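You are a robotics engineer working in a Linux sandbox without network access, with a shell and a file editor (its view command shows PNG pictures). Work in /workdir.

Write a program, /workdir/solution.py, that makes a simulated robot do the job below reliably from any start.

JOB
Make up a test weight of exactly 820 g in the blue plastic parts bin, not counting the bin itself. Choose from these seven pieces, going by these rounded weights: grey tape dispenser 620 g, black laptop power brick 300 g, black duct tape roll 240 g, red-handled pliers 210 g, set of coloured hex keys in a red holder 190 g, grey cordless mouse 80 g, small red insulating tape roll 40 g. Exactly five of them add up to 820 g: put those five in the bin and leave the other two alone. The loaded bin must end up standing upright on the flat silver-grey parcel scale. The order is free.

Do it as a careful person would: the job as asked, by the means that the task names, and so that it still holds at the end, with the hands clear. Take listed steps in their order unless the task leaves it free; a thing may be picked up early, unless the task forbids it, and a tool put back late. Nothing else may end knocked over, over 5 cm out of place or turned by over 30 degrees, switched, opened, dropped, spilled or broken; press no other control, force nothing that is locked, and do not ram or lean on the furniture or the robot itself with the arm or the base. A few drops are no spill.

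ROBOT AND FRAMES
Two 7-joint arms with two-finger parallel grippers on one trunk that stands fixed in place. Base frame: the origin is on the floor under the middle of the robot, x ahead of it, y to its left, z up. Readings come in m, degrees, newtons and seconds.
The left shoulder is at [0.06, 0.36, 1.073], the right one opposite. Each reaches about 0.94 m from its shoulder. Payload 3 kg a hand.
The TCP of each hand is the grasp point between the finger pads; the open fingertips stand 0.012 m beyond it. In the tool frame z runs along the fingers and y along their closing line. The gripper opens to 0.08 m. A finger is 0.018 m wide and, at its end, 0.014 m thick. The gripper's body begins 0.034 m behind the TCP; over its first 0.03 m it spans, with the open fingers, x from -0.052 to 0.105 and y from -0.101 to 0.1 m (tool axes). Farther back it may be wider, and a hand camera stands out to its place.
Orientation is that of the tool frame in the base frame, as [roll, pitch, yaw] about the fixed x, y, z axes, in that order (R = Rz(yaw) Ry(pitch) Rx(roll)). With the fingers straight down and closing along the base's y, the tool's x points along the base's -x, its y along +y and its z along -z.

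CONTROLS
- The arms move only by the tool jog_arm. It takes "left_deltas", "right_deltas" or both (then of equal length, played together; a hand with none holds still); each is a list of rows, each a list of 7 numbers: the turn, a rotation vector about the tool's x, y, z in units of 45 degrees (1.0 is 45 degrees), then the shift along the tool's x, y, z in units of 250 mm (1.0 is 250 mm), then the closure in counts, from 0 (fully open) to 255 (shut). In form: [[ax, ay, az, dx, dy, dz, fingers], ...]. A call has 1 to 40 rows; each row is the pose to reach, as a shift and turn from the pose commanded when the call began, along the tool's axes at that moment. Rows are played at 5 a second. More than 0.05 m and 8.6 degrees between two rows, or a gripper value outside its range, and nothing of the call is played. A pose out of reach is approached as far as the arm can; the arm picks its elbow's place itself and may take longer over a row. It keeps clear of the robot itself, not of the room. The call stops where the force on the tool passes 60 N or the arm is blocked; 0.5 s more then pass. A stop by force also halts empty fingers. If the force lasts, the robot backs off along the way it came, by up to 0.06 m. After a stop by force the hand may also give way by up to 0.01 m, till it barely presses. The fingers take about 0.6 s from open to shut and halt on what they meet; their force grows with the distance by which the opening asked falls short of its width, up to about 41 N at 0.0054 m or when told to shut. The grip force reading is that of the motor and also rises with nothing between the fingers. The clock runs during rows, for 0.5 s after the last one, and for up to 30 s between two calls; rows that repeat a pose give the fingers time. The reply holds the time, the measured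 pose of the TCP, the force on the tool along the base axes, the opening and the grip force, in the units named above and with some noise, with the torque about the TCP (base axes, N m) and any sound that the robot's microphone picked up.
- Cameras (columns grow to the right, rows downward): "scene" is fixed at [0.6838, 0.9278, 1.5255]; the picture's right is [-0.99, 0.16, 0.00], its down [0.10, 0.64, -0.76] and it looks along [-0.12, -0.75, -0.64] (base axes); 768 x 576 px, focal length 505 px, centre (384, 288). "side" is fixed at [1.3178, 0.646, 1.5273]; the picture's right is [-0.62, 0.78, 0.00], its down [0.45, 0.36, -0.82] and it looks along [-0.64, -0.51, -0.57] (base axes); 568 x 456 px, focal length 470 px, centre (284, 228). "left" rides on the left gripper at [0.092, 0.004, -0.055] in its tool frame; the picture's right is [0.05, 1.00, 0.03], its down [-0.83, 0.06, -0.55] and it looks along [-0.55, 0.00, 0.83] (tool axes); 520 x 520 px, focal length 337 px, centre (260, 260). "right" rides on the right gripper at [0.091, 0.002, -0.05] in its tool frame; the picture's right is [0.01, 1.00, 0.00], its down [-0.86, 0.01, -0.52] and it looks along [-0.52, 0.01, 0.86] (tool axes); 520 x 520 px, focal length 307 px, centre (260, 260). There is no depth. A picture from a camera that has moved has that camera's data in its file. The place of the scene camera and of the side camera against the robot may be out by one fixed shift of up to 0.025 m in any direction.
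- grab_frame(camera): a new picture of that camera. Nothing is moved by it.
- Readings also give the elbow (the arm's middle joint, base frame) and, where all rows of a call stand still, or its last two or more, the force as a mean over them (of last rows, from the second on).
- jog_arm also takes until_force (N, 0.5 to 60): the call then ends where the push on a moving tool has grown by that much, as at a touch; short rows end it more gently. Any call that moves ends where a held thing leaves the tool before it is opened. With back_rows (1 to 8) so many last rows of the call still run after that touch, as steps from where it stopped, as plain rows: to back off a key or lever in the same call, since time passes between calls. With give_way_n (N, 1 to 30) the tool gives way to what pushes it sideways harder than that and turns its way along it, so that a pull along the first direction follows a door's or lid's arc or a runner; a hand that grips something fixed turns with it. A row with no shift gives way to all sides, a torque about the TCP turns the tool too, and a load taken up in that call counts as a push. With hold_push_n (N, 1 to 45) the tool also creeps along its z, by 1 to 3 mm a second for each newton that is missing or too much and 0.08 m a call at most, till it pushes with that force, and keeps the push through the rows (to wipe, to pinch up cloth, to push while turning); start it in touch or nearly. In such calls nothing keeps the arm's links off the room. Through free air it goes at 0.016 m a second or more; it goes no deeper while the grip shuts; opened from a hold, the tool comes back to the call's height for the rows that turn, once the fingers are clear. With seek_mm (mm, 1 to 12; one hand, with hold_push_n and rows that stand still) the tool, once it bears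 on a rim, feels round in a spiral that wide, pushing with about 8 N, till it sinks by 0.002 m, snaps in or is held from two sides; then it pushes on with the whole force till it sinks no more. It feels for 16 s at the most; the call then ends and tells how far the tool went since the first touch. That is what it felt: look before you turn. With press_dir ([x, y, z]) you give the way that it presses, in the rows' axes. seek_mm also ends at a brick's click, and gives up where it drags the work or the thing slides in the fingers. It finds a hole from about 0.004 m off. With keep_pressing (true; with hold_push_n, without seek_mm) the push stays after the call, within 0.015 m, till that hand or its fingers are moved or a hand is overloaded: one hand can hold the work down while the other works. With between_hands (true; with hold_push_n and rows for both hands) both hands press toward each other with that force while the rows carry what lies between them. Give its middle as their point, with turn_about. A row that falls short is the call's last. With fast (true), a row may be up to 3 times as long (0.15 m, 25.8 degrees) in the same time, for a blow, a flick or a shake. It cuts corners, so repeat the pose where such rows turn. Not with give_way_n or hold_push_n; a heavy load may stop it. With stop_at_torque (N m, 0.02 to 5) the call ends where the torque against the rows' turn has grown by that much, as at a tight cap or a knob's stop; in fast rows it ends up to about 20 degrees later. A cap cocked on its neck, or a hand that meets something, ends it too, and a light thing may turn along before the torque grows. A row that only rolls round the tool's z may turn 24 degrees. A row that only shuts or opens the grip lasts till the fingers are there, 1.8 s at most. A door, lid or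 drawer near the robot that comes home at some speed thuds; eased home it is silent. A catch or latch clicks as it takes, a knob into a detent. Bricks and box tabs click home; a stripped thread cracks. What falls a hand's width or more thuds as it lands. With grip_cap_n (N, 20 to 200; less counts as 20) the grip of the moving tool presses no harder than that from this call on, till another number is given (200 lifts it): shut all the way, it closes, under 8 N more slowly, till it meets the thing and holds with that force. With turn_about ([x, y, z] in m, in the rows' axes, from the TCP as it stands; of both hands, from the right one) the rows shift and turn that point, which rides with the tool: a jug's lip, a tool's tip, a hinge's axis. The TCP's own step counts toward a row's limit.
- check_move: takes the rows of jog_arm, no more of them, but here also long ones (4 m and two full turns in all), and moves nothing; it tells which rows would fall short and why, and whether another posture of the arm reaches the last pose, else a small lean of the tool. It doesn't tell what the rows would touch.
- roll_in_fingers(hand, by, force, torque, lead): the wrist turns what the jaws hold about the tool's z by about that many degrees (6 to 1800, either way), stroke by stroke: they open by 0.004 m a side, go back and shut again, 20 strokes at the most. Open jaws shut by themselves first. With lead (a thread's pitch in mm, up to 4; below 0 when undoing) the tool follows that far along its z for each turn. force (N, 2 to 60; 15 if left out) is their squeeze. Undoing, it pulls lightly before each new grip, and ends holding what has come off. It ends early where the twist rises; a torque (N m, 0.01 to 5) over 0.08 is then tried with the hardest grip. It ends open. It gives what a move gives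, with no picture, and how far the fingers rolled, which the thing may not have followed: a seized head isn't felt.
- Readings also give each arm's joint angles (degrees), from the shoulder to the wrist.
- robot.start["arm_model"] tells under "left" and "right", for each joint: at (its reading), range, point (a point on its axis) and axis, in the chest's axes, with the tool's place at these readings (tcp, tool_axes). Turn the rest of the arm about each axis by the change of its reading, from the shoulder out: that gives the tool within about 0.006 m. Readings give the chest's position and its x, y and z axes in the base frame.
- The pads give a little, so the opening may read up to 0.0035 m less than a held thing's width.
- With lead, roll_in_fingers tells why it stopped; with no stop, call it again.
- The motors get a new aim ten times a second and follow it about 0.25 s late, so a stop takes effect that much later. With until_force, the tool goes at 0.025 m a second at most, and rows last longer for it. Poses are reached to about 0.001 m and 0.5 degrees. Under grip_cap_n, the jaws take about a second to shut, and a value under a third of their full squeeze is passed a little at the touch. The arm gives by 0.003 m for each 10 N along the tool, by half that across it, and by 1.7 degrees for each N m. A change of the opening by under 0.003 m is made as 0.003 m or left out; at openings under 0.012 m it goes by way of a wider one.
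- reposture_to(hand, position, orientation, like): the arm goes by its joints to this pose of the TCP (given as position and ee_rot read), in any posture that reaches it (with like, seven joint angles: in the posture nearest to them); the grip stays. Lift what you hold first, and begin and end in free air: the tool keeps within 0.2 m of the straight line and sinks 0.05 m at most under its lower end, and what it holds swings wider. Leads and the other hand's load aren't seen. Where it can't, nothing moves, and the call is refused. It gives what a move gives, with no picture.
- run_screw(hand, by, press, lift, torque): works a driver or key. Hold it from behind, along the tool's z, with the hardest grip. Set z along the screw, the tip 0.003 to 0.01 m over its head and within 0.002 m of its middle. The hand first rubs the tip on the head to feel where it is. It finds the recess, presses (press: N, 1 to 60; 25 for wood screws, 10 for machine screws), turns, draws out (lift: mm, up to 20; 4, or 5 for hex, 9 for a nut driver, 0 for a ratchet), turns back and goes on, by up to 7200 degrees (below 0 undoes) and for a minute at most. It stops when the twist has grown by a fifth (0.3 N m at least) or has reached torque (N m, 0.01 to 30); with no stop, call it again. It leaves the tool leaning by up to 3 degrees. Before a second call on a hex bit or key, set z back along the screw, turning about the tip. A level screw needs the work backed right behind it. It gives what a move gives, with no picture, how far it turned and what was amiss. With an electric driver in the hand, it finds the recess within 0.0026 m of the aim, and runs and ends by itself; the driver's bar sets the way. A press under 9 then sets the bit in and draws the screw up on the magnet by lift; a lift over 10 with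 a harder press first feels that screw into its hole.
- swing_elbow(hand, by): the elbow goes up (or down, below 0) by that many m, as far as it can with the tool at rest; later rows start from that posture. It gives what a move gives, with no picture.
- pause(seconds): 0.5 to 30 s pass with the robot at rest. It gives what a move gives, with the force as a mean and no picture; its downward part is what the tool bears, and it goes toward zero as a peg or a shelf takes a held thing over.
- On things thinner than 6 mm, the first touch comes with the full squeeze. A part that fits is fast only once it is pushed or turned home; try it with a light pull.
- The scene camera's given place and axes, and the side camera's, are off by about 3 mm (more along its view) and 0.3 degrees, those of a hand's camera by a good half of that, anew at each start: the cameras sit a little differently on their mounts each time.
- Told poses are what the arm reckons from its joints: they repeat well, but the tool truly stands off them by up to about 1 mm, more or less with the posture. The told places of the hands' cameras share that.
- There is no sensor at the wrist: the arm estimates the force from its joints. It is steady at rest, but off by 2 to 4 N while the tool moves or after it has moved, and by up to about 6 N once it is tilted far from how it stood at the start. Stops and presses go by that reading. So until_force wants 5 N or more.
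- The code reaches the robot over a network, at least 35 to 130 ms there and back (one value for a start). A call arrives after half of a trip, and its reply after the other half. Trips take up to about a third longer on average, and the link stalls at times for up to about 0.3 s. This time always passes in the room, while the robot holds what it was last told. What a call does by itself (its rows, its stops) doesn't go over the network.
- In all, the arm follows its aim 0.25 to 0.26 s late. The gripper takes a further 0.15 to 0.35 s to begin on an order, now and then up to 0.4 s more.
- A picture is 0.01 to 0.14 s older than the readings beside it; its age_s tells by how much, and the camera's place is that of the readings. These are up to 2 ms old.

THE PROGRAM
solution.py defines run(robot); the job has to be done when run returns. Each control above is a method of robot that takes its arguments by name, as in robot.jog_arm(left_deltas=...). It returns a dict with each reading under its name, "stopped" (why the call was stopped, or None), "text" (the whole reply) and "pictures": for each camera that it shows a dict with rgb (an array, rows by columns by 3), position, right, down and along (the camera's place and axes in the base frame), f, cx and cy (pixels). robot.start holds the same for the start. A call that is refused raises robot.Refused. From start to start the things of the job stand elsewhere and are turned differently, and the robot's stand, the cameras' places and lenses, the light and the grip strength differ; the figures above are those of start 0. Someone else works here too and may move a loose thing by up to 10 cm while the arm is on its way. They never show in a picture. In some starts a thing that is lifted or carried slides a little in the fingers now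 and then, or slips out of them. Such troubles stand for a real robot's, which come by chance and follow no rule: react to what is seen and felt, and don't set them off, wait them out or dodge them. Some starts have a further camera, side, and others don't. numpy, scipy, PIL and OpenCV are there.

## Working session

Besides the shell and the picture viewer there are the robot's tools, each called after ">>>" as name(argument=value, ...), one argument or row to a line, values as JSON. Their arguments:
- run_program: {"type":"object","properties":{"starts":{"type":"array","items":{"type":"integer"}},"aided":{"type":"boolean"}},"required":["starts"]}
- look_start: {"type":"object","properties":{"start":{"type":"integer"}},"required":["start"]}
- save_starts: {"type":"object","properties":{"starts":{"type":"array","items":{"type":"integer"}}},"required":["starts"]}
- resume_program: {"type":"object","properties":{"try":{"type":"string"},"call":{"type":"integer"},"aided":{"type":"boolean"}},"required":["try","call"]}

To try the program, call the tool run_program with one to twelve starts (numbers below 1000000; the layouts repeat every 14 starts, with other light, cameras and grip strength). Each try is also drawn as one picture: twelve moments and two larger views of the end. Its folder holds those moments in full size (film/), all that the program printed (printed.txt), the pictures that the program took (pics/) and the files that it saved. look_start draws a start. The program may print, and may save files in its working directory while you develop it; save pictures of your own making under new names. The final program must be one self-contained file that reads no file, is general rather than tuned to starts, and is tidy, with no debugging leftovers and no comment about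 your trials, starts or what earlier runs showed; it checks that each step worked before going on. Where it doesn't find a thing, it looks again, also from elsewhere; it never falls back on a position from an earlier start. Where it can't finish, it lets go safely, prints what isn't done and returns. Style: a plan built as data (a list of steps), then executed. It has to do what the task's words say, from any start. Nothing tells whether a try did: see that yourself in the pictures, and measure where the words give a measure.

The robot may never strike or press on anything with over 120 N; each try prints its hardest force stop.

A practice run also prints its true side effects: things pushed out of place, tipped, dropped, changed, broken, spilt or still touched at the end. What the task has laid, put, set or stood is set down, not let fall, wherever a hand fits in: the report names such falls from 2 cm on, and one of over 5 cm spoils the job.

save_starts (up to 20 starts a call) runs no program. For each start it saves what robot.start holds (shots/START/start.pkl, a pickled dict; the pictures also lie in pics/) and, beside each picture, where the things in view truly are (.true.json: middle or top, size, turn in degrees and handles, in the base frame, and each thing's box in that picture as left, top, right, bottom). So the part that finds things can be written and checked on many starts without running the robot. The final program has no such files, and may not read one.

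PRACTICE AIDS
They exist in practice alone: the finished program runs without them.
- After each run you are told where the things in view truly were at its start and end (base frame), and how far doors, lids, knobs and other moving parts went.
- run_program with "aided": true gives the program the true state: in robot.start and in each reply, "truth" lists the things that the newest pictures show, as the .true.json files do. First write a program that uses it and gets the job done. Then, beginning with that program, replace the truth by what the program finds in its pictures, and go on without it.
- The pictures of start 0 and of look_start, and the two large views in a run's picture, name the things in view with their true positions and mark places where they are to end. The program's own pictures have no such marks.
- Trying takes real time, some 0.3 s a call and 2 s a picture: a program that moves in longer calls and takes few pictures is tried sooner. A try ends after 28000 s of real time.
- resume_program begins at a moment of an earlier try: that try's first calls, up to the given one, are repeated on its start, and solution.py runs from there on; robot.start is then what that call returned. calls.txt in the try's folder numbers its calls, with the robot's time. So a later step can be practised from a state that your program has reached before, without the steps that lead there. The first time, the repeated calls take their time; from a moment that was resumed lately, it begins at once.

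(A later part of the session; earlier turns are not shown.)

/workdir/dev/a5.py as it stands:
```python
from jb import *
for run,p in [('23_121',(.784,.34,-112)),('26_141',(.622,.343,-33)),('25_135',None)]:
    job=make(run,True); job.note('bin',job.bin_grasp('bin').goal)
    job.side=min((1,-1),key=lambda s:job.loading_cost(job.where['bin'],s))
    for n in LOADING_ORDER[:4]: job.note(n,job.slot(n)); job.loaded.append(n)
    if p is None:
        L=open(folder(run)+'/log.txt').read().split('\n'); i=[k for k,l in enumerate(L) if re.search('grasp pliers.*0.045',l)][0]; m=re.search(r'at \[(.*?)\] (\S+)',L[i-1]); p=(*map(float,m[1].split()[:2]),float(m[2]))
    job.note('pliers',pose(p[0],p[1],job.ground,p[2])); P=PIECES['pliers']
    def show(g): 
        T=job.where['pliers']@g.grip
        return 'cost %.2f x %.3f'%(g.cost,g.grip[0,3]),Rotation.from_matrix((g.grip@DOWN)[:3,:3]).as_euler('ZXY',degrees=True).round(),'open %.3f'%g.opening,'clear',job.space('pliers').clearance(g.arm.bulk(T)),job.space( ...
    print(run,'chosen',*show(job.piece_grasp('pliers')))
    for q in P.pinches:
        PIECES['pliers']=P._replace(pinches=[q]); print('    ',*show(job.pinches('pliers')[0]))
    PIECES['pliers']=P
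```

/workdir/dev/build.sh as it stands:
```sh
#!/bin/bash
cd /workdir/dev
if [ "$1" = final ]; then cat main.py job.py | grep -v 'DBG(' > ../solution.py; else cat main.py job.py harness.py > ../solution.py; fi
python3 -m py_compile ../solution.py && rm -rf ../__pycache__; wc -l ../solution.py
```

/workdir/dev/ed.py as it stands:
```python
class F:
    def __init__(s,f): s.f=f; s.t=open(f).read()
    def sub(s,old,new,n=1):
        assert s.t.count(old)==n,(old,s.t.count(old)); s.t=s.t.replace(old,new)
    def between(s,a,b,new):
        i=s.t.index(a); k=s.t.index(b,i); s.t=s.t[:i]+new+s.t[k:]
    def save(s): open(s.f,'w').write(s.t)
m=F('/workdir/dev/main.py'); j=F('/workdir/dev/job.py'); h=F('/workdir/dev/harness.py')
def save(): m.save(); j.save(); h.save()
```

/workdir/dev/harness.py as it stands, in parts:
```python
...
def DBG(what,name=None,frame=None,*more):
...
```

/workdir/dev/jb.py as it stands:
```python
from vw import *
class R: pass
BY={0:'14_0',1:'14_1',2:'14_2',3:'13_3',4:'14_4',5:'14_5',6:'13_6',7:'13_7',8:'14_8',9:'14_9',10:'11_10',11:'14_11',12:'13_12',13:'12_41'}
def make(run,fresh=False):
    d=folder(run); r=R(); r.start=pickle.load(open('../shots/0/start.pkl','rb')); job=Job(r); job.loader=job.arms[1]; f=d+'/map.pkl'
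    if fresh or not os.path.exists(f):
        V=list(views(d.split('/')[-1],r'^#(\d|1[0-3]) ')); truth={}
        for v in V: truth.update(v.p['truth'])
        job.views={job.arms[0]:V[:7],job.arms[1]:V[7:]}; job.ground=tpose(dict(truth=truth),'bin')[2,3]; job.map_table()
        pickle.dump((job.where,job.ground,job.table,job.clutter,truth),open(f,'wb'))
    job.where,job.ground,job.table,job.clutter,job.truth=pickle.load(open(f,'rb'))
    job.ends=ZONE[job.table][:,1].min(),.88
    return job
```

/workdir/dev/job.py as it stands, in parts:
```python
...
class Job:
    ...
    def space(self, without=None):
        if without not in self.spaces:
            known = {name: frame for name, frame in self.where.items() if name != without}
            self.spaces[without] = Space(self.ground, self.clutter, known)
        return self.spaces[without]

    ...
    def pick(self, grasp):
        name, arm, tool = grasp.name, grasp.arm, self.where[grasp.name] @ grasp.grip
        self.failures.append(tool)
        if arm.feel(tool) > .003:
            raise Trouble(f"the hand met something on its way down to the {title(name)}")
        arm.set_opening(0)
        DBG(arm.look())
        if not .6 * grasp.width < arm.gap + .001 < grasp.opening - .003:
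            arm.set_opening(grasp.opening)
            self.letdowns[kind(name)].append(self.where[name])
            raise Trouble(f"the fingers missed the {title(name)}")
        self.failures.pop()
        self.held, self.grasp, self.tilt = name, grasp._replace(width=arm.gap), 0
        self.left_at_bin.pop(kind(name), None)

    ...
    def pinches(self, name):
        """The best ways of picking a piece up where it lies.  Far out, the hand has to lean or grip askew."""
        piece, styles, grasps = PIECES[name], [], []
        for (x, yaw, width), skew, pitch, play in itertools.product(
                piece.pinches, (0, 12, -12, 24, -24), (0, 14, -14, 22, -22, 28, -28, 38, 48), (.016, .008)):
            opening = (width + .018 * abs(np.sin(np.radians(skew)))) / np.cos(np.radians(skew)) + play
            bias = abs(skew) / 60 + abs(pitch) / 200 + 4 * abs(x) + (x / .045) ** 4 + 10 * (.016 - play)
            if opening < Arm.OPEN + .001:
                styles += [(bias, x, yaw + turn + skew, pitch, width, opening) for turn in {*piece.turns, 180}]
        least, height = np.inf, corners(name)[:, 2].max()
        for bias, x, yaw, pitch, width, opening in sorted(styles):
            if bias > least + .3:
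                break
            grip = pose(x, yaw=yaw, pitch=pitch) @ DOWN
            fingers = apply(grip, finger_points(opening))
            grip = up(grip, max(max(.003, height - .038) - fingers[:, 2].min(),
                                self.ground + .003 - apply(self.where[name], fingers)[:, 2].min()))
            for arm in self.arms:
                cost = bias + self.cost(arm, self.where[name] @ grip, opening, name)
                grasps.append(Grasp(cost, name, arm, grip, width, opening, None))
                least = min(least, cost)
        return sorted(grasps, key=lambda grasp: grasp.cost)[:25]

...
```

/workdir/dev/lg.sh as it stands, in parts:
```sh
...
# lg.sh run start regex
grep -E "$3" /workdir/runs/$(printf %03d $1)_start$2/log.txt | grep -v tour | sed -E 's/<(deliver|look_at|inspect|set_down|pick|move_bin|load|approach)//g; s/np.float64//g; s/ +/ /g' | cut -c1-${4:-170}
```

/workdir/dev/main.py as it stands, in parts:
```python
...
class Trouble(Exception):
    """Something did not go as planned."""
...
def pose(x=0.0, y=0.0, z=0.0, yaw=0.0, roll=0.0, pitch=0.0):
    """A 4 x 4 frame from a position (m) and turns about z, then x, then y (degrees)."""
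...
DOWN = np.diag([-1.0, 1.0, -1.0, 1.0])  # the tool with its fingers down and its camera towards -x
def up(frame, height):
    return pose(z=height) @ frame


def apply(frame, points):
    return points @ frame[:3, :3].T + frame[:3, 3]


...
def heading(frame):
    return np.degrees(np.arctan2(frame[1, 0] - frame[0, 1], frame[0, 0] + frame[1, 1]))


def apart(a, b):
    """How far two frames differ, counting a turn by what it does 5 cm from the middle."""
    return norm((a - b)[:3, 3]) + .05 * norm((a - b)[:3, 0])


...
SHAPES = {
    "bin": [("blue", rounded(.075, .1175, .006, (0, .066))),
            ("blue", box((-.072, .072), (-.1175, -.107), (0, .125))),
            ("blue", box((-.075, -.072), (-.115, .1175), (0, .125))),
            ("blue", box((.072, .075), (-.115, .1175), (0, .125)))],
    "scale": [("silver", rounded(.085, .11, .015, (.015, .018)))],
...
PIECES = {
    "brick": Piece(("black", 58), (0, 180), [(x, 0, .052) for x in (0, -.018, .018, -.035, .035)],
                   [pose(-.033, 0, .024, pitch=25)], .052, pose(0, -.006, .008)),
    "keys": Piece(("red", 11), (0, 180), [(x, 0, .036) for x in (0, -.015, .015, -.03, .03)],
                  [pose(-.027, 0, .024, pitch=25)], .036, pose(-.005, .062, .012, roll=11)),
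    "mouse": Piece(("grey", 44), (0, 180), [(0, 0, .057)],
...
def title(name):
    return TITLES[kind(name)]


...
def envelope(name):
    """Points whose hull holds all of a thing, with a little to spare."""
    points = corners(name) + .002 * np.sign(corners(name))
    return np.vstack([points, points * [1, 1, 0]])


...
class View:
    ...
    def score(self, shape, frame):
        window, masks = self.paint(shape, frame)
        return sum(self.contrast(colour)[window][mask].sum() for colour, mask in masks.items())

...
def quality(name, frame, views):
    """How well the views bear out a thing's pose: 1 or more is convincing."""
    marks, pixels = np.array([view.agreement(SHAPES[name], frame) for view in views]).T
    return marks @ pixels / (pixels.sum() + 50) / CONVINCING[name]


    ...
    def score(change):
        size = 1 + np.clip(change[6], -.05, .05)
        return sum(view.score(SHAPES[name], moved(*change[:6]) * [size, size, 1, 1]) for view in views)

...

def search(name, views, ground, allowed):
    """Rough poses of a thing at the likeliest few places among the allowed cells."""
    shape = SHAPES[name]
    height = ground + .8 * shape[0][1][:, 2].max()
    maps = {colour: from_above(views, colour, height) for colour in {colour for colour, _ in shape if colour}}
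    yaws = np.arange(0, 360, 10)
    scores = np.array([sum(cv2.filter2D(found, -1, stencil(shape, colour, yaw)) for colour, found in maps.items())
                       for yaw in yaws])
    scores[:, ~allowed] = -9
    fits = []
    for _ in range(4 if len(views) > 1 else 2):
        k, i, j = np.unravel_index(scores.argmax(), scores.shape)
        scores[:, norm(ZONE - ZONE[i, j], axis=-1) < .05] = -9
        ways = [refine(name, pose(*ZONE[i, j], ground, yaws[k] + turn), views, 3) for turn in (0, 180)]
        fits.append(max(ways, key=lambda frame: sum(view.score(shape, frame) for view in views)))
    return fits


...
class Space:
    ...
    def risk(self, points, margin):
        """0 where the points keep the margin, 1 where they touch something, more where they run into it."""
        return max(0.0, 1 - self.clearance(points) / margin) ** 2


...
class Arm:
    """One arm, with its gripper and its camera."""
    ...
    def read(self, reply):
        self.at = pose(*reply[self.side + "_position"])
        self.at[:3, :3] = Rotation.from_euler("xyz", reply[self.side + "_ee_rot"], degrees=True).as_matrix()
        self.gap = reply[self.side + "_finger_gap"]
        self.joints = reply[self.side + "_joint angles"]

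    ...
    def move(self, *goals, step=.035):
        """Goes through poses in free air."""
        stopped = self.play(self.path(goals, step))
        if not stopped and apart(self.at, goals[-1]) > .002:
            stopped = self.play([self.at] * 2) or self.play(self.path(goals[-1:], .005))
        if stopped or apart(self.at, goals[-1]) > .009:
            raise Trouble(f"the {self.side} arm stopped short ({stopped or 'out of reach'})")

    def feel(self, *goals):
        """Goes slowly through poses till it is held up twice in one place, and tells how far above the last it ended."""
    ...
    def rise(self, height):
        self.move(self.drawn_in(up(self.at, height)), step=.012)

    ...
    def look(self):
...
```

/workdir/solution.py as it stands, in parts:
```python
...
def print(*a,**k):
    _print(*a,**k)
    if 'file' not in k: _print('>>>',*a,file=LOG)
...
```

View /workdir/view/a.jpg

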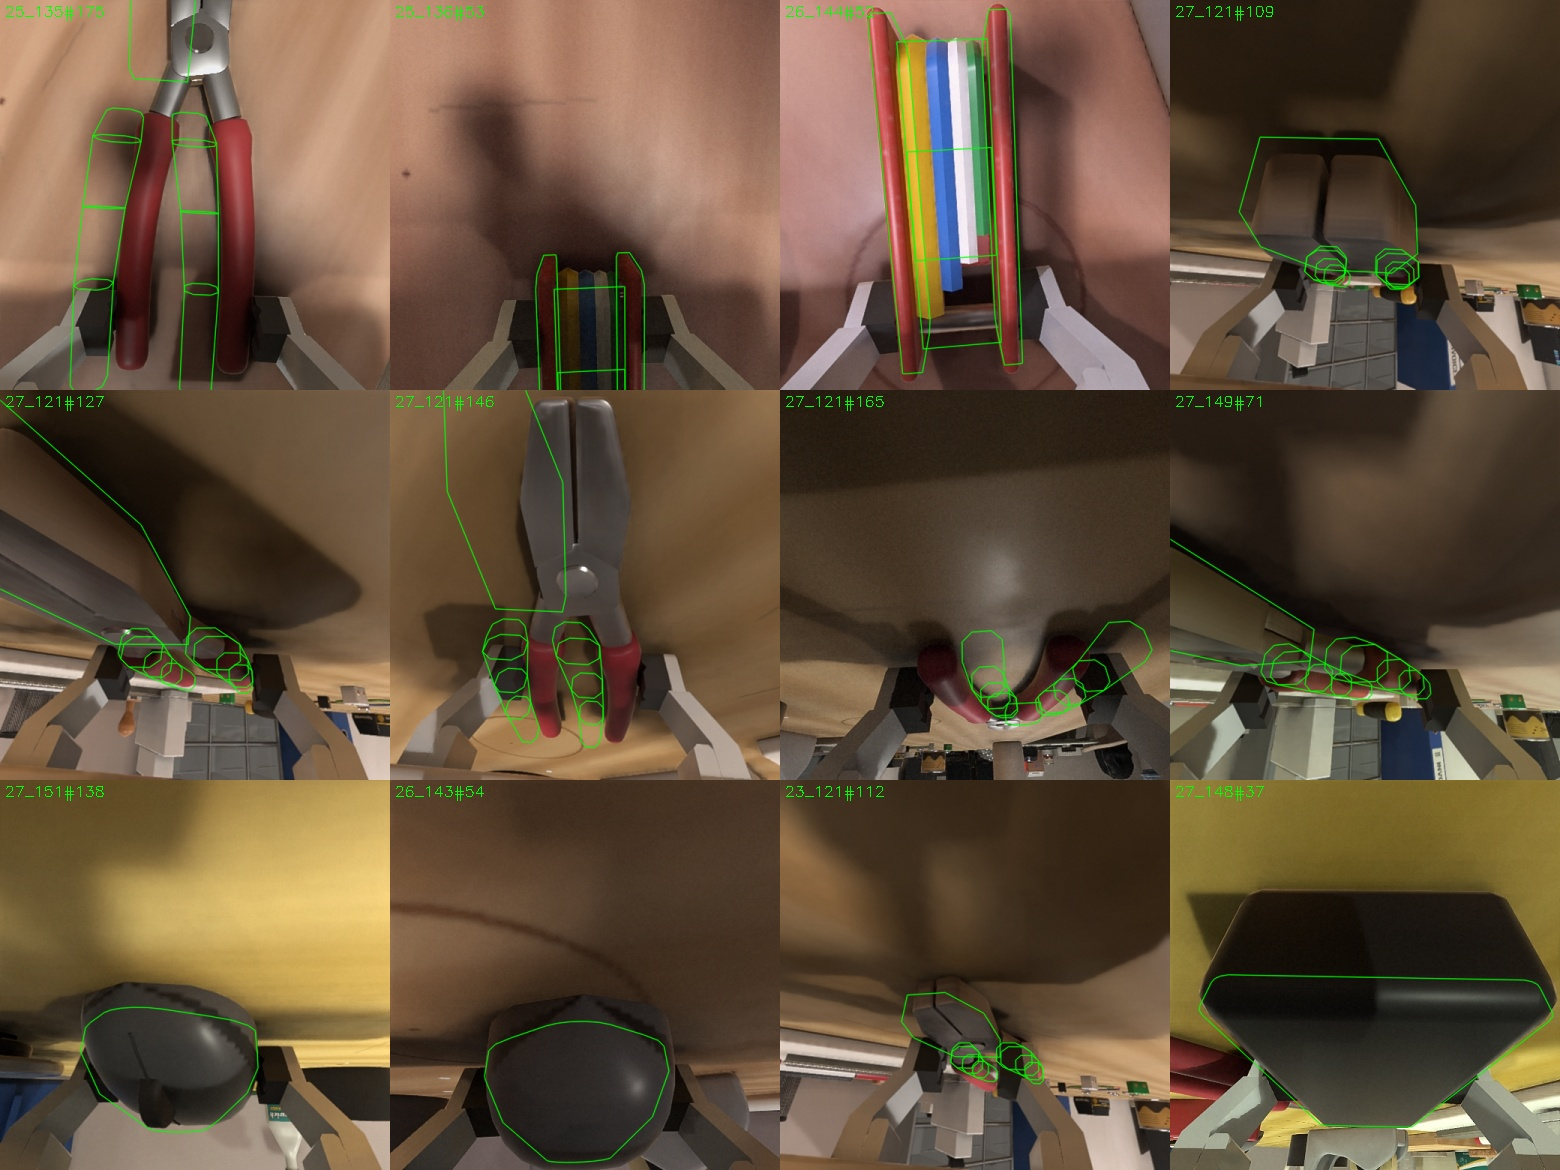

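```bash
cd /workdir/dev; cp main.py main_v5.py; cp job.py job_v5.py; python3 - <<'E'
from ed import *
m.sub('''def search(name, views, ground, allowed):''','''def shifted(name, frame, view):
    """Whether a piece between the fingers clearly lies farther along its length than at a pose."""
    best = max((frame @ pose(x) for x in np.arange(-.08, .081, .004)), key=lambda way: view.score(SHAPES[name], way))
    return apart(best, frame) > .014 and quality(name, best, [view]) > max(.9, quality(name, frame, [view]) + .3)


def search(name, views, ground, allowed):''')
j.sub('''        DBG(arm.look())
        if not .6 * grasp.width < arm.gap + .001 < grasp.opening - .003:
''','''        gripped = .6 * grasp.width < arm.gap + .001 < grasp.opening - .003
        DBG(grasp.goal is not None and arm.look())
        if not gripped or grasp.goal is None and shifted(name, self.where[name], arm.look()):
''')
j.sub('''raise Trouble(f"the fingers missed the {title(name)}")''','''raise Trouble(f"the fingers did not close on the {title(name)} as planned")''')
j.sub('''        """The best ways of picking a piece up where it lies.  Far out, the hand has to lean or grip askew."""
        piece, styles, grasps = PIECES[name], [], []
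''','''        """The best ways of picking a piece up.  Far out, the hand has to lean, or grip askew and so swing it round."""
        piece, styles, grasps = PIECES[name], [], []
''')
j.sub('''            if opening < Arm.OPEN + .001:
''','''            if skew:
                swung = self.where[name] @ pose(x, yaw=skew) @ pose(-x)
                bias += self.space(name).risk(apply(swung, envelope(name)), .008)
            if opening < Arm.OPEN + .001:
''')
save()
E
./build.sh; time python3 a5.py
```

```text
1421 ../solution.py
23_121 chosen cost 1.40 x 0.030 [112.   0.   0.] open 0.000 clear 0.025 0.065
     cost 3.03 x -0.005 [-0.  0. 48.] open 0.062 clear -0.016 0.013
     cost 5.27 x -0.025 [-0.  0. 48.] open 0.059 clear -0.029 0.008
     cost 1.89 x 0.045 [-0.  0. 38.] open 0.039 clear 0.007 0.046
26_141 chosen cost 0.55 x -0.005 [-0.  0. 28.] open 0.062 clear 0.018 0.065
     cost 0.22 x -0.005 [-0.  0. 38.] open 0.062 clear 0.022 0.062
     cost 0.49 x -0.025 [-0.  0. 38.] open 0.067 clear 0.017 0.049
     cost 1.18 x 0.045 [-0.  0.  0.] open 0.039 clear 0.024 0.079
25_135 chosen cost 1.40 x 0.030 [113.   0.   0.] open 0.000 clear 0.027 0.067
     cost 2.30 x -0.005 [-0.  0. 48.] open 0.062 clear -0.01 0.017
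     cost 4.27 x -0.025 [-0.  0. 48.] open 0.067 clear -0.023 0.006
     cost 1.59 x 0.045 [-0.  0. 28.] open 0.039 clear 0.012 0.056
real	1m16.537s
user	1m15.001s
sys	0m0.231s
```

>>> run_program(
  starts=[135,121,149,163,177,153],
  aided=true,
)

```text
start 135: the program ran to its end; ended at 868 s after 396 calls; force stops 0; side effects: none; picture: runs/028_start135/film.png
truly, at the start (base frame, m): laptop power brick middle [0.73, 0.466, 0.785], turned 12.0 degrees; parts bin middle [0.7, -0.162, 0.834], turned -169.0 degrees; hex key set middle [0.819, 0.099, 0.786], turned 162.0 degrees; pliers middle [0.775, 0.34, 0.779], turned -113.0 degrees; cordless mouse middle [0.655, 0.148, 0.79], turned 133.0 degrees; insulating tape middle [0.606, 0.018, 0.781], turned 66.0 degrees; parcel scale middle [0.733, -0.445, 0.781], turned 102.0 degrees; parcel scale tare button middle [0.805, -0.374, 0.791], slid to -0.0 (shut 0.0, open 0.002)
truly, at the end (base frame, m): laptop power brick middle [0.723, -0.453, 0.807], turned -168.0 degrees; parts bin middle [0.721, -0.446, 0.852], turned -168.0 degrees; hex key set middle [0.702, -0.388, 0.808], turned 12.0 degrees; pliers middle [0.72, -0.485, 0.848], turned -81.0 degrees; cordless mouse middle [0.721, -0.45, 0.839], turned -78.0 degrees; insulating tape middle [0.682, -0.392, 0.831], turned -3.0 degrees; parcel scale middle [0.733, -0.445, 0.781], turned 102.0 degrees; mug middle [0.636, 0.62, 0.819], turned 102.0 degrees
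truly, parts that move: parcel scale tare button slides from 0 (shut) to 2 (open) mm: -0 at the start, -0 to -0 on the way, -0 at the end; sixteen amp breaker lever turns from -35 (shut) to 35 (open) degrees: -35 at the start, -35 to -35 on the way, -35 at the end
Trying to put the power brick in the bin: it slipped out of the fingers.
Trying to put the hex keys in the bin: it slipped out of the fingers.
The bin stands on the scale with the five pieces in it.

start 121: the program ran to its end; ended at 748 s after 337 calls; force stops 0; side effects: none; picture: runs/028_start121/film.png
truly, at the start (base frame, m): laptop power brick middle [0.73, 0.466, 0.785], turned 12.0 degrees; parts bin middle [0.7, -0.162, 0.834], turned -169.0 degrees; hex key set middle [0.819, 0.099, 0.786], turned 162.0 degrees; pliers middle [0.775, 0.34, 0.779], turned -113.0 degrees; cordless mouse middle [0.655, 0.148, 0.79], turned 133.0 degrees; insulating tape middle [0.606, 0.018, 0.781], turned 66.0 degrees; parcel scale middle [0.733, -0.445, 0.781], turned 102.0 degrees; parcel scale tare button middle [0.805, -0.374, 0.791], slid to -0.0 (shut 0.0, open 0.002); duct tape middle [0.873, -0.043, 0.796], turned -46.0 degrees; sixteen amp breaker lever middle [0.9, 0.402, 0.856], turned to -35.0 degrees (shut -35.0, open 35.0)
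truly, at the end (base frame, m): laptop power brick middle [0.72, -0.454, 0.807], turned -167.0 degrees; parts bin middle [0.72, -0.447, 0.852], turned -169.0 degrees; hex key set middle [0.7, -0.386, 0.808], turned 11.0 degrees; pliers middle [0.723, -0.48, 0.84], turned -81.0 degrees; cordless mouse middle [0.707, -0.432, 0.839], turned -76.0 degrees; insulating tape middle [0.67, -0.379, 0.831], turned -41.0 degrees; parcel scale middle [0.733, -0.445, 0.781], turned 102.0 degrees; mug middle [0.636, 0.62, 0.819], turned 102.0 degrees
truly, parts that move: parcel scale tare button slides from 0 (shut) to 2 (open) mm: -0 at the start, -0 to -0 on the way, -0 at the end; sixteen amp breaker lever turns from -35 (shut) to 35 (open) degrees: -35 at the start, -35 to -35 on the way, -35 at the end
Trying to put the insulating tape in the bin: it slipped out of the fingers.
The bin stands on the scale with the five pieces in it.

start 149: the program ran to its end; ended at 740 s after 332 calls; force stops 0; side effects: none; picture: runs/028_start149/film.png
truly, at the start (base frame, m): laptop power brick middle [0.73, 0.466, 0.785], turned 12.0 degrees; parts bin middle [0.7, -0.162, 0.834], turned -169.0 degrees; hex key set middle [0.819, 0.099, 0.786], turned 162.0 degrees; pliers middle [0.776, 0.34, 0.779], turned -113.0 degrees; cordless mouse middle [0.655, 0.148, 0.79], turned 133.0 degrees; insulating tape middle [0.606, 0.018, 0.781], turned 66.0 degrees; parcel scale middle [0.732, -0.445, 0.781], turned 102.0 degrees; sixteen amp breaker lever middle [0.9, 0.402, 0.856], turned to -35.0 degrees (shut -35.0, open 35.0); mug middle [0.637, 0.62, 0.819], turned 102.0 degrees
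truly, at the end (base frame, m): laptop power brick middle [0.72, -0.456, 0.807], turned -168.0 degrees; parts bin middle [0.719, -0.45, 0.852], turned -169.0 degrees; hex key set middle [0.701, -0.391, 0.808], turned 11.0 degrees; pliers middle [0.722, -0.487, 0.848], turned -80.0 degrees; cordless mouse middle [0.719, -0.453, 0.839], turned -77.0 degrees; insulating tape middle [0.675, -0.395, 0.831], turned -3.0 degrees; parcel scale middle [0.732, -0.445, 0.781], turned 102.0 degrees; mug middle [0.637, 0.62, 0.819], turned 102.0 degrees
truly, parts that move: sixteen amp breaker lever turns from -35 (shut) to 35 (open) degrees: -35 at the start, -35 to -35 on the way, -35 at the end; parcel scale tare button slides from 0 (shut) to 2 (open) mm: -0 at the start, -0 to -0 on the way, -0 at the end
Trying to put the power brick in the bin: it slipped out of the fingers.
The bin stands on the scale with the five pieces in it.

start 163: the program ran to its end; ended at 819 s after 357 calls; force stops 0; side effects: none; picture: runs/028_start163/film.png
truly, at the start (base frame, m): laptop power brick middle [0.73, 0.466, 0.785], turned 12.0 degrees; parts bin middle [0.7, -0.162, 0.834], turned -169.0 degrees; hex key set middle [0.819, 0.099, 0.786], turned 162.0 degrees; pliers middle [0.776, 0.34, 0.779], turned -113.0 degrees; cordless mouse middle [0.655, 0.148, 0.79], turned 133.0 degrees; insulating tape middle [0.606, 0.018, 0.781], turned 66.0 degrees; parcel scale middle [0.732, -0.445, 0.781], turned 102.0 degrees; parcel scale tare button middle [0.805, -0.374, 0.791], slid to -0.0 (shut 0.0, open 0.002)
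truly, at the end (base frame, m): laptop power brick middle [0.725, -0.456, 0.807], turned -159.0 degrees; parts bin middle [0.721, -0.448, 0.852], turned -160.0 degrees; hex key set middle [0.696, -0.394, 0.808], turned 22.0 degrees; pliers middle [0.727, -0.484, 0.855], turned -72.0 degrees; cordless mouse middle [0.723, -0.458, 0.839], turned -67.0 degrees; insulating tape middle [0.67, -0.406, 0.831], turned 7.0 degrees; parcel scale middle [0.732, -0.445, 0.781], turned 102.0 degrees; mug middle [0.637, 0.62, 0.819], turned 102.0 degrees
truly, parts that move: parcel scale tare button slides from 0 (shut) to 2 (open) mm: -0 at the start, -0 to -0 on the way, -0 at the end; sixteen amp breaker lever turns from -35 (shut) to 35 (open) degrees: -35 at the start, -35 to -35 on the way, -35 at the end
Trying to put the pliers in the bin: the pliers cannot be brought to a good place.
The bin stands on the scale with the five pieces in it.

start 177: the program ran to its end; ended at 851 s after 383 calls; force stops 0; side effects: none; picture: runs/028_start177/film.png
truly, at the start (base frame, m): laptop power brick middle [0.73, 0.466, 0.785], turned 12.0 degrees; parts bin middle [0.7, -0.162, 0.834], turned -169.0 degrees; hex key set middle [0.819, 0.099, 0.786], turned 162.0 degrees; pliers middle [0.775, 0.34, 0.779], turned -113.0 degrees; cordless mouse middle [0.655, 0.148, 0.79], turned 133.0 degrees; insulating tape middle [0.606, 0.018, 0.781], turned 66.0 degrees; parcel scale middle [0.733, -0.445, 0.781], turned 102.0 degrees
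truly, at the end (base frame, m): laptop power brick middle [0.721, -0.456, 0.807], turned -168.0 degrees; parts bin middle [0.72, -0.449, 0.852], turned -169.0 degrees; hex key set middle [0.7, -0.391, 0.808], turned 11.0 degrees; pliers middle [0.729, -0.481, 0.84], turned -88.0 degrees; cordless mouse middle [0.711, -0.439, 0.839], turned -66.0 degrees; insulating tape middle [0.683, -0.386, 0.831], turned -5.0 degrees; parcel scale middle [0.733, -0.445, 0.781], turned 102.0 degrees; mug middle [0.636, 0.62, 0.819], turned 102.0 degrees
truly, parts that move: sixteen amp breaker lever turns from -35 (shut) to 35 (open) degrees: -35 at the start, -35 to -35 on the way, -35 at the end; parcel scale tare button slides from 0 (shut) to 2 (open) mm: -0 at the start, -0 to -0 on the way, -0 at the end
Trying to put the power brick in the bin: it slipped out of the fingers.
Trying to put the pliers in the bin: it slipped out of the fingers.
The bin stands on the scale with the five pieces in it.

start 153: the program ran to its end; ended at 741 s after 340 calls; force stops 0; side effects: none; picture: runs/028_start153/film.png
truly, at the start (base frame, m): laptop power brick middle [0.675, 0.425, 0.79], turned 53.0 degrees; parts bin middle [0.639, -0.143, 0.838], turned -151.0 degrees; hex key set middle [0.705, 0.15, 0.79], turned -99.0 degrees; pliers middle [0.721, 0.272, 0.784], turned 8.0 degrees; cordless mouse middle [0.785, 0.08, 0.794], turned -47.0 degrees; insulating tape middle [0.596, 0.104, 0.785], turned -110.0 degrees; parcel scale middle [0.607, -0.444, 0.785], turned -104.0 degrees; lid middle [0.94, -0.29, 0.986], turned 15.0 degrees
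truly, at the end (base frame, m): laptop power brick middle [0.618, -0.454, 0.812], turned -13.0 degrees; parts bin middle [0.621, -0.447, 0.856], turned 166.0 degrees; hex key set middle [0.628, -0.386, 0.812], turned 165.0 degrees; pliers middle [0.609, -0.481, 0.85], turned -106.0 degrees; cordless mouse middle [0.618, -0.445, 0.843], turned -97.0 degrees; insulating tape middle [0.604, -0.379, 0.835], turned 155.0 degrees; parcel scale middle [0.607, -0.444, 0.785], turned -104.0 degrees; parcel scale tare button middle [0.51, -0.476, 0.795], slid to -0.0 (shut 0.0, open 0.002)
truly, parts that move: parcel scale tare button slides from 0 (shut) to 2 (open) mm: -0 at the start, -0 to -0 on the way, -0 at the end; sixteen amp breaker lever turns from -35 (shut) to 35 (open) degrees: -35 at the start, -35 to -35 on the way, -35 at the end
Trying to put the insulating tape in the bin: the hand met something on its way down to the insulating tape.
The bin stands on the scale with the five pieces in it.
```

```bash
cd /workdir/dev; for s in 163 135 121 149 177; do echo == $s; grep -E "## (grasp|inspect) pliers|>>>|drag<" ../runs/028_start$s/log.txt | sed -E 's/np.float64//g; s/ +/ /g; s/E[0-9]+ J \[[^]]*\]//' | cut -c1-150; done; echo; grep -E "tape" ../runs/028_start153/log.txt | grep -v tour | sed -E 's/np.float64//g; s/ +/ /g; s/E[0-9]+ J \[[^]]*\]//' | cut -c1-150 | sed -n 1,32p
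```

```text
== 163
 ## inspect pliers at [0.782 0.336 0.772] -112 err [-0.9 -1.3 0.6] 1 1.611
 ## grasp pliers 1.438 left [0.03 0. 0.026] [113.551 0. 0. ] 0 (array([0.741, 0.268]), -114)
236 t551 l drag<load pliers [771.0, 307.3, 795.3] F [-2.3, 0.3, 2.8] gap 0.0 31.4  STOP stopped in row 15 (left hand): the force
237 t552 l drag<load pliers [770.9, 309.2, 796.0] F [-0.6, 0.3, 1.8] gap 0.0 31.0  STOP stopped in row 4 (left hand): the force 
238 t556 l drag<load pliers [729.5, 240.1, 787.4] F [0.6, -0.5, 0.4] gap 0.0 31.1  
239 t558 l drag<load pliers [729.5, 240.2, 828.0] F [0.2, 0.4, -1.3] gap 0.0 30.9  
 ## inspect pliers at [0.781 0.336 0.772] -113 err [-0.9 -0.6 0.6] -0 1.798
 ## inspect pliers at [0.781 0.335 0.772] -113 err [-1.6 -2.2 0.6] -0 1.563
 ## inspect pliers at [0.782 0.335 0.772] -112 err [-0.5 -1.6 0.6] 1 1.58
 ## grasp pliers 1.443 left [ 0.03 -0. 0.026] [133.018 0. 0. ] 0 (array([0.741, 0.265]), -113)
249 t583 l drag<load pliers [771.2, 307.1, 795.6] F [-0.1, 0.8, 1.3] gap 0.0 30.6  STOP stopped in row 16 (left hand): the force
250 t585 l drag<load pliers [770.3, 306.6, 795.3] F [-1.2, -1.5, 2.2] gap 0.0 31.5  STOP stopped in row 4 (left hand): the force 
251 t588 l drag<load pliers [729.1, 237.7, 784.6] F [0.4, -0.1, -0.5] gap 0.0 30.9  
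252 t590 l drag<load pliers [729.3, 238.2, 825.1] F [-0.4, 0.4, -1.7] gap 0.0 31.7  
 ## inspect pliers at [0.781 0.335 0.772] -113 err [-0.9 -1.4 0.6] -0 1.788
 ## inspect pliers at [0.781 0.335 0.772] -113 err [-0.9 -1.4 0.6] -0 1.585
 ## inspect pliers at [0.783 0.337 0.772] -112 err [0.9 0. 0.6] 1 1.661
 ## grasp pliers 1.528 left [ 0.03 -0. 0.026] [153.018 0. 0. ] 0 (array([0.741, 0.266]), -113)
262 t616 l drag<load pliers [771.9, 308.9, 795.7] F [-2.3, 0.1, 2.6] gap 0.0 31.3  STOP stopped in row 16 (left hand): the force
263 t618 l drag<load pliers [772.0, 308.8, 795.6] F [-1.4, -0.7, 2.7] gap 0.0 31.0  STOP stopped in row 4 (left hand): the force 
264 t622 l drag<load pliers [730.6, 239.0, 785.0] F [-1.0, 1.2, -1.0] gap 0.0 30.6  
265 t623 l drag<load pliers [730.0, 238.8, 824.7] F [-0.1, 0.1, -0.5] gap 0.0 31.0  
 ## inspect pliers at [0.782 0.337 0.772] -113 err [-0.5 -0.1 0.6] -1 1.8
 ## inspect pliers at [0.781 0.334 0.772] -112 err [-1.4 -2.7 0.6] -0 1.552
 ## inspect pliers at [0.782 0.335 0.772] -112 err [-0.6 -1.9 0.6] -0 1.585
 ## grasp pliers 1.498 left [0.03 0.004 0.029] [ 92.486 0. -20. ] 0 (array([0.741, 0.265]), -112)
275 t649 l drag<load pliers [774.3, 305.2, 795.5] F [0.5, 0.6, 2.0] gap 0.0 31.1  STOP stopped in row 16 (left hand): the force
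276 t650 l drag<load pliers [774.4, 305.4, 795.5] F [-1.0, -0.7, 2.3] gap 0.0 31.2  STOP stopped in row 3 (left hand): the force 
277 t654 l drag<load pliers [736.9, 241.9, 795.1] F [4.8, 9.4, 7.4] gap 0.0 31.2  
278 t655 l drag<load pliers [734.1, 236.4, 830.1] F [0.2, 0.6, -0.1] gap 0.0 30.8  
279 t657 l drag<load pliers [734.2, 236.4, 830.2] F [0.2, 0.8, -0.2] gap 0.0 31.3  
280 t658 l drag<load pliers [736.8, 242.3, 835.2] F [0.9, 0.4, -1.0] gap 0.0 30.6  
 ## inspect pliers at [0.746 0.275 0.772] -113 err [-1.7 -1.6 0.6] 0 1.575
 ## grasp pliers 0.339 left [-0.005 0. 0.015] [-0. 0. 0.] 0.062 (array([0.68, 0. ]), -60)
>>> Trying to put the pliers in the bin: the pliers cannot be brought to a good place.
 ## inspect pliers at [0.68 0.001 0.772] -60 err [ 0.6 -0.5 0.6] 0 1.738
 ## grasp pliers 0.001 right [-0.066 0. 0.016] [180. 0. 30.] 0.07 None
>>> The bin stands on the scale with the five pieces in it.
== 135
>>> Trying to put the power brick in the bin: it slipped out of the fingers.
>>> Trying to put the hex keys in the bin: it slipped out of the fingers.
 ## inspect pliers at [0.783 0.338 0.772] -113 err [-0.6 0.7 0.8] -0 1.605
 ## grasp pliers 1.437 left [ 0.03 -0. 0.026] [113.729 0. 0. ] 0 (array([0.744, 0.268]), -114)
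347 t760 l drag<load pliers [770.7, 309.6, 795.8] F [-0.4, 1.3, 1.8] gap 0.0 45.8  STOP stopped in row 16 (left hand): the force
348 t762 l drag<load pliers [771.6, 310.0, 795.7] F [0.2, 0.5, 2.9] gap 0.0 45.6  STOP stopped in row 4 (left hand): the force 
349 t765 l drag<load pliers [734.0, 242.2, 795.2] F [2.5, 2.9, 7.6] gap 0.0 46.2  
350 t767 l drag<load pliers [732.1, 241.4, 830.8] F [-0.2, -0.3, -0.5] gap 0.0 46.2  
351 t768 l drag<load pliers [732.1, 241.4, 830.8] F [-0.1, -0.2, -0.4] gap 0.0 45.5  
352 t769 l drag<load pliers [733.8, 242.2, 834.7] F [1.2, -0.4, -1.0] gap 0.0 46.0  
 ## inspect pliers at [0.746 0.268 0.772] -114 err [ 0.5 -0.7 0.8] 0 1.573
 ## grasp pliers 0.331 left [-0.005 0. 0.015] [-0. 0. 0.] 0.062 (array([0.68, 0. ]), -60)
 ## inspect pliers at [0.68 0. 0.772] -60 err [ 0.4 -0.5 0.8] 0 1.78
 ## grasp pliers 0.001 right [-0.066 0. 0.016] [180. 0. 30.] 0.07 None
>>> The bin stands on the scale with the five pieces in it.
== 121
>>> Trying to put the insulating tape in the bin: it slipped out of the fingers.
 ## inspect pliers at [0.782 0.338 0.772] -112 err [-0.2 1.1 0.9] 1 1.664
 ## grasp pliers 1.398 left [ 0.03 -0. 0.026] [113.374 0. 0. ] 0 (array([0.742, 0.269]), -113)
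284 t636 l drag<load pliers [771.0, 310.4, 795.8] F [0.6, -2.5, 3.0] gap 0.0 22.5  STOP stopped in row 15 (left hand): the force
285 t638 l drag<load pliers [770.9, 310.5, 795.7] F [0.0, -1.9, 1.1] gap 0.0 22.5  STOP stopped in row 4 (left hand): the force 
286 t641 l drag<load pliers [732.3, 241.3, 795.3] F [1.5, 1.0, 6.1] gap 0.0 23.1  
287 t643 l drag<load pliers [730.4, 240.9, 831.3] F [0.1, -1.2, 0.1] gap 0.0 23.0  
288 t644 l drag<load pliers [730.4, 240.9, 831.2] F [0.3, -1.2, 0.1] gap 0.0 22.6  
289 t645 l drag<load pliers [732.7, 241.3, 834.7] F [-0.4, -2.6, 0.4] gap 0.0 23.2  
 ## inspect pliers at [0.743 0.266 0.772] -113 err [-1.4 -1.6 0.9] -0 1.582
 ## grasp pliers 0.383 left [-0.005 0. 0.015] [-0. 0. 0.] 0.062 (array([0.68, 0. ]), -60)
 ## inspect pliers at [0.677 0.003 0.772] -60 err [-1.8 0.7 0.9] -0 1.87
 ## grasp pliers 0.001 right [-0.066 0. 0.016] [180. 0. 30.] 0.07 None
>>> The bin stands on the scale with the five pieces in it.
== 149
>>> Trying to put the power brick in the bin: it slipped out of the fingers.
 ## inspect pliers at [0.783 0.333 0.772] -115 err [-0.7 0.9 0.7] 0 1.619
 ## grasp pliers 1.437 left [0.03 0. 0.026] [115.682 0. 0. ] 0 (array([0.743, 0.266]), -116)
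280 t631 l drag<load pliers [771.4, 306.2, 795.9] F [-0.8, -1.1, 2.4] gap 0.0 34.7  STOP stopped in row 16 (left hand): the force
281 t632 l drag<load pliers [768.9, 305.6, 795.5] F [-0.9, -1.0, 3.0] gap 0.0 34.8  STOP stopped in row 4 (left hand): the force 
282 t636 l drag<load pliers [729.6, 239.3, 795.3] F [0.0, 1.7, 7.2] gap 0.0 34.4  
283 t638 l drag<load pliers [728.8, 238.4, 832.0] F [-0.6, -0.7, -1.2] gap 0.0 34.5  
284 t639 l drag<load pliers [728.8, 238.4, 831.8] F [-0.7, -0.6, -1.1] gap 0.0 35.0  
285 t640 l drag<load pliers [729.5, 239.2, 835.1] F [-0.7, -1.1, -0.7] gap 0.0 34.8  
 ## inspect pliers at [0.742 0.265 0.772] -116 err [ 0.2 -0.7 0.7] -0 1.585
 ## grasp pliers 0.325 left [-0.005 0. 0.015] [-0. 0. 0.] 0.062 (array([0.68, 0. ]), -60)
 ## inspect pliers at [0.678 0. 0.772] -60 err [-1.3 -0.6 0.7] 0 1.825
 ## grasp pliers 0.001 right [-0.066 0. 0.016] [180. 0. 30.] 0.07 None
>>> The bin stands on the scale with the five pieces in it.
== 177
>>> Trying to put the power brick in the bin: it slipped out of the fingers.
 ## inspect pliers at [0.782 0.338 0.772] -112 err [-0.3 1. 0.9] 1 1.618
 ## grasp pliers 1.398 left [0.03 0. 0.026] [113.551 0. 0. ] 0 (array([0.742, 0.268]), -114)
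282 t643 l drag<load pliers [771.3, 309.6, 796.0] F [-0.2, -0.1, 1.5] gap 0.0 33.0  STOP stopped in row 16 (left hand): the force
283 t644 l drag<load pliers [770.5, 310.2, 796.0] F [-1.7, -3.0, 4.2] gap 0.0 32.8  STOP stopped in row 4 (left hand): the force 
284 t648 l drag<load pliers [730.4, 242.8, 795.3] F [0.6, 1.8, 8.3] gap 0.0 33.0  
285 t649 l drag<load pliers [729.6, 241.0, 830.5] F [-0.9, -0.5, -0.9] gap 0.0 32.6  
286 t650 l drag<load pliers [729.6, 241.0, 830.4] F [-1.0, -0.5, -0.8] gap 0.0 32.6  
287 t652 l drag<load pliers [730.3, 243.2, 835.5] F [0.0, -1.1, -2.3] gap 0.0 32.9  
 ## inspect pliers at [0.742 0.269 0.772] -114 err [-0.2 -0.7 0.9] -1 1.545
 ## grasp pliers 0.331 left [-0.005 0. 0.015] [-0. 0. 0.] 0.062 (array([0.68, 0. ]), -60)
 ## inspect pliers at [0.678 0.001 0.772] -59 err [-1.9 -0.3 0.9] -0 1.805
 ## grasp pliers 0.001 right [-0.066 0. 0.016] [180. 0. 30.] 0.07 None
>>> Trying to put the pliers in the bin: it slipped out of the fingers.
 ## inspect pliers at [ 0.683 -0.012 0.772] -62 err [-1.5 0. 0.9] -1 1.818
 ## grasp pliers 0.001 right [-0.066 0. 0.016] [180. 0. 30.] 0.07 None
>>> The bin stands on the scale with the five pieces in it.

 ## survey tape at [0.597 0.104 0.777] 0 err [ 0.5 -0.4 1.5] 110 1.799
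 ## survey tape at [0.597 0.104 0.776] 0 err [ 0.8 -0.4 0.7] 110 1.818
 ## survey tape at [0.597 0.104 0.776] 0 err [ 0.8 -0. 0.7] 110 1.806
228 t509 r travel<look_at<inspect tape [601.4, 124.1, 944.8] F [2.2, 1.7, 2.6] gap 0.0798 0.2  
229 pic#68 r look_at<inspect<approach tape true in tool [22.2, 1.5, -159.6] yaw 170 tilt 0 at [0.596, 0.104, 0.785] -110.0
 ## inspect tape at [0.596 0.103 0.776] 0 err [ 0. -0.6 0.7] 110 1.947
 ## grasp tape 0.0 right [0. 0. 0.018] [80. 0. 16.] 0.078 None
230 t510 r travel<approach<load tape [601.4, 124.3, 945.0] F [2.1, 2.4, 1.3] gap 0.0798 0.1  swing_elbow ('right hand out of reach, approached as far 
231 t513 r travel<approach<load tape [596.3, 103.1, 853.2] F [3.5, 2.8, 0.8] gap 0.0798 0.1  
232 pic#69 r approach<load tape true in tool [19.6, 0.6, -65.3] yaw 170 tilt 0 at [0.596, 0.104, 0.785] -110.0
 ## hover tape at [0.596 0.102 0.776] 0 err [-0.2 -1.5 0.7] 110 0.001 1.897 1.93
233 t516 r pick<load tape [597.0, 104.2, 806.6] F [2.0, 1.8, 1.4] gap 0.0798 0.5  STOP stopped in row 12 (right hand): the forc
234 t517 r pick<load tape [596.1, 103.5, 807.2] F [3.0, 2.2, 3.1] gap 0.0798 0.1  STOP stopped in row 4 (right hand): the force
>>> Trying to put the insulating tape in the bin: the hand met something on its way down to the insulating tape.
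 ## survey tape at [0.648 0.107 0.776] 0 err [0. 0.2 0.7] 110 1.79
273 t606 r travel<look_at<inspect tape [608.8, 142.1, 936.0] F [2.8, 2.9, 1.7] gap 0.0798 0.2  
274 t607 r travel<look_at<inspect tape [608.7, 142.3, 936.2] F [2.5, 3.1, 1.9] gap 0.0798 0.1  
275 t608 r travel<look_at<inspect tape [606.4, 141.6, 938.1] F [3.4, 1.9, 3.1] gap 0.0798 0.0  
276 pic#85 r look_at<inspect<approach tape true in tool [24.7, -0.0, -160.5] yaw 110 tilt 0 at [0.648, 0.107, 0.785] -110.0
 ## inspect tape at [0.648 0.106 0.776] 0 err [ 0. -0.5 0.7] 110 1.93
 ## grasp tape 0.0 right [0. 0. 0.018] [80. 0. 0.] 0.078 None
277 t612 r travel<approach<load tape [647.5, 106.5, 852.9] F [1.9, 1.4, 2.0] gap 0.0798 0.1  
278 pic#86 r approach<load tape true in tool [0.3, -0.5, -67.9] yaw 170 tilt 0 at [0.648, 0.107, 0.785] -110.0
 ## hover tape at [0.647 0.106 0.776] 0 err [-1. -1.3 0.7] 110 0.001 1.884 1.974
279 t616 r pick<load tape [648.2, 106.3, 794.0] F [0.0, 2.5, 1.2] gap 0.0798 0.0  
280 t618 r pick<load tape [648.1, 106.4, 794.1] F [0.0, 2.5, 1.2] gap 0.0598 65.2  
281 pic#87 r pick<load tape true in tool [0.6, 0.2, -8.1] yaw 169 tilt 0 at [0.648, 0.107, 0.786] -111.0
282 t619 r lift<put_in<load tape [647.8, 106.0, 823.7] F [-0.4, 0.6, -0.1] gap 0.0598 64.7  
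283 pic#88 r lift<put_in<load tape true in tool [1.1, -0.0, -8.7] yaw 169 tilt 0 at [0.648, 0.107, 0.815] -111.0
284 t624 r travel<deliver<put_in tape [603.8, -378.6, 972.9] F [2.2, 0.1, -0.1] gap 0.0598 65.1  
285 t625 r travel<deliver<put_in tape [604.2, -379.3, 976.6] F [3.1, 0.6, -1.2] gap 0.0598 64.6  
286 pic#89 r deliver<put_in<load tape true in tool [0.9, -0.5, -8.6] yaw 170 tilt 1 at [0.605, -0.38, 0.968] 155.0
```

```bash
cd /workdir/dev; grep -E "^23[2-6] " ../runs/028_start163/log.txt | cut -c1-160; sed -n 234,238p ../runs/028_start163/calls.txt | cut -c1-150; cat main.py > ../solution.py; cat >> ../solution.py <<'E'
def run(robot):
    arm=Arm(robot,'left'); arm.opening=0
    def truth():
        t=[q for q in robot.grab_frame(camera='left')['truth'] if q['name']=='pliers'][0]
        return pose(*t['centre'][:2],.772,t['yaw'])@pose(0,.008)
    for x,yaw,pitch,push in [(.03,0,0,8),(.03,0,20,8),(.03,0,-20,8),(.03,65,20,8),(.03,65,-20,8),(.03,0,0,8),(.03,0,0,16),(.045,0,0,8),(.045,0,20,8),(.02,65,0,8),(.02,0,0,8),(.02,65,20,8),(.03,0,0,8)]:
        T=truth(); top=apply(T,np.array([x,0,.014]))
        tool=pose(*top,yaw,pitch=pitch)@DOWN@pose(.009*np.sign(pitch),0,-.0122)
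        try:
            arm.move(up(arm.at,.005),up(tool,.04))
            arm.feel(up(tool,-.015)); z=arm.at[2,3]
            r=robot.jog_arm(left_deltas=[[0,0,0,*(arm.at[:3,:3].T@np.array([-.5,-.866,0])*.005*i/.25).tolist(),255] for i in range(1,6)],hold_push_n=push,press_dir=(-arm.at[2,:3]).tolist()); arm.read(r); z2=arm.at[2,3]
            arm.rise(.04); U=truth()
            print(x,yaw,pitch,push,'moved',np.round((U-T)[:2,3]*1000),round(heading(U)-heading(T)),'z',z,z2,r['left_wrist_force'])
        except Trouble as e: print(x,yaw,pitch,e)
E
```

```text
232 t544 l look_at<inspect<approach pliers [761.8, 335.9, 935.9] F [-1.2, -0.4, 0.2] gap 0.08 0.1 E346 J [4, 35, -2, 89, 2, 57, 1]  
233   pic#69 l look_at<inspect<approach pliers true in tool [14.2, 4.2, -156.9] yaw -113 tilt 1 at [0.776, 0.34, 0.779] -113.0
234 t547 l travel<approach<load pliers [770.8, 308.3, 857.6] F [0.0, 0.3, -0.7] gap 0.0 30.9 E335 J [6, 43, -2, 86, 2, 50, 4]  
235   pic#70 l approach<load pliers true in tool [5.9, 31.4, -78.7] yaw -114 tilt 1 at [0.776, 0.34, 0.779] -113.0
236 t551 l drag<load pliers [771.0, 307.3, 795.3] F [-2.3, 0.3, 2.8] gap 0.0 31.4 E333 J [6, 50, -2, 85, 2, 45, 5]  STOP stopped in row 15 (left hand): the forc
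234 547.1 s jog_arm
235 547.3 s grab_frame
236 551.0 s jog_arm
237 552.4 s jog_arm
238 556.0 s jog_arm
```

>>> resume_program(
  try="028_start163",
  call=234,
  aided=true,
)

```text
start 163: the program ran to its end; ended at 713 s after 117 calls; force stops 1, the hardest at 60 N; side effects: none; picture: runs/029_start163/film.png
truly, at the start (base frame, m): laptop power brick middle [0.73, 0.466, 0.785], turned 12.0 degrees; parts bin middle [0.7, -0.162, 0.834], turned -169.0 degrees; hex key set middle [0.819, 0.099, 0.786], turned 162.0 degrees; pliers middle [0.776, 0.34, 0.779], turned -113.0 degrees; cordless mouse middle [0.655, 0.148, 0.79], turned 133.0 degrees; insulating tape middle [0.606, 0.018, 0.781], turned 66.0 degrees; parcel scale middle [0.732, -0.445, 0.781], turned 102.0 degrees; parcel scale tare button middle [0.805, -0.374, 0.791], slid to -0.0 (shut 0.0, open 0.002)
truly, at the end (base frame, m): laptop power brick middle [0.725, -0.455, 0.807], turned -159.0 degrees; parts bin middle [0.721, -0.446, 0.852], turned -160.0 degrees; hex key set middle [0.696, -0.393, 0.808], turned 22.0 degrees; pliers middle [0.757, 0.312, 0.779], turned -114.0 degrees; cordless mouse middle [0.724, -0.462, 0.839], turned -66.0 degrees; insulating tape middle [0.67, -0.405, 0.831], turned 7.0 degrees; parcel scale middle [0.732, -0.445, 0.781], turned 102.0 degrees; breaker rail board middle [0.92, 0.344, 0.78], turned 9.0 degrees; sixteen amp breaker lever middle [0.9, 0.402, 0.856], turned to -35.0 degrees (shut -35.0, open 35.0); sixteen amp breaker middle [0.91, 0.404, 0.818], turned 9.0 degrees; tape dispenser middle [0.939, 0.129, 0.808], turned 82.0 degrees; screw terminal middle [0.824, 0.532, 0.779], turned -95.0 degrees; marker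 pen middle [1.034, 0.308, 0.781], turned 100.0 degrees; screw terminal middle [0.897, 0.545, 0.779], turned -89.0 degrees; duct tape middle [0.873, -0.043, 0.796], turned -46.0 degrees; screw terminal middle [0.794, 0.598, 0.779], turned -50.0 degrees
truly, parts that move: parcel scale tare button slides from 0 (shut) to 2 (open) mm: -0 at the start, -0 to -0 on the way, -0 at the end; sixteen amp breaker lever turns from -35 (shut) to 35 (open) degrees: -35 at the start, -35 to -35 on the way, -35 at the end
0.03 0 0 8 moved [-1.  0.] 0 z 0.7955 0.7945 [1.4, 6.7, 8.0]
0.03 0 20 8 moved [ -6. -10.] -2 z 0.7963 0.7966 [9.2, 11.2, 9.1]
0.03 0 -20 8 moved [ -8. -11.] -2 z 0.796 0.7948 [4.9, 7.4, 6.2]
0.03 65 20 8 moved [-2. -4.] 1 z 0.7976 0.7944 [5.3, 8.1, 4.0]
0.03 65 -20 8 moved [-2. -3.] 0 z 0.7975 0.7924 [1.9, 3.7, 2.7]
0.03 0 0 8 moved [0. 0.] 1 z 0.7955 0.7946 [3.0, 8.1, 8.1]
0.03 0 0 16 moved [0. 0.] 1 z 0.7956 0.7943 [5.3, 12.8, 14.2]
0.045 0 0 8 moved [0. 0.] 0 z 0.7949 0.7941 [2.4, 7.8, 9.0]
0.045 0 20 8 moved [ 0. -1.] 0 z 0.7968 0.7966 [3.6, 8.8, 9.6]
0.02 65 0 8 moved [-1.  0.] 0 z 0.7993 0.7947 [0.7, 6.3, 7.1]
0.02 0 0 8 moved [1. 2.] 1 z 0.7989 0.7964 [-1.1, -1.7, 3.2]
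0.02 65 20 8 moved [-0. -1.] -1 z 0.7979 0.794 [0.7, 1.8, 3.6]
0.03 0 0 8 moved [0. 0.] 0 z 0.7953 0.7946 [3.8, 5.0, 5.7]
```

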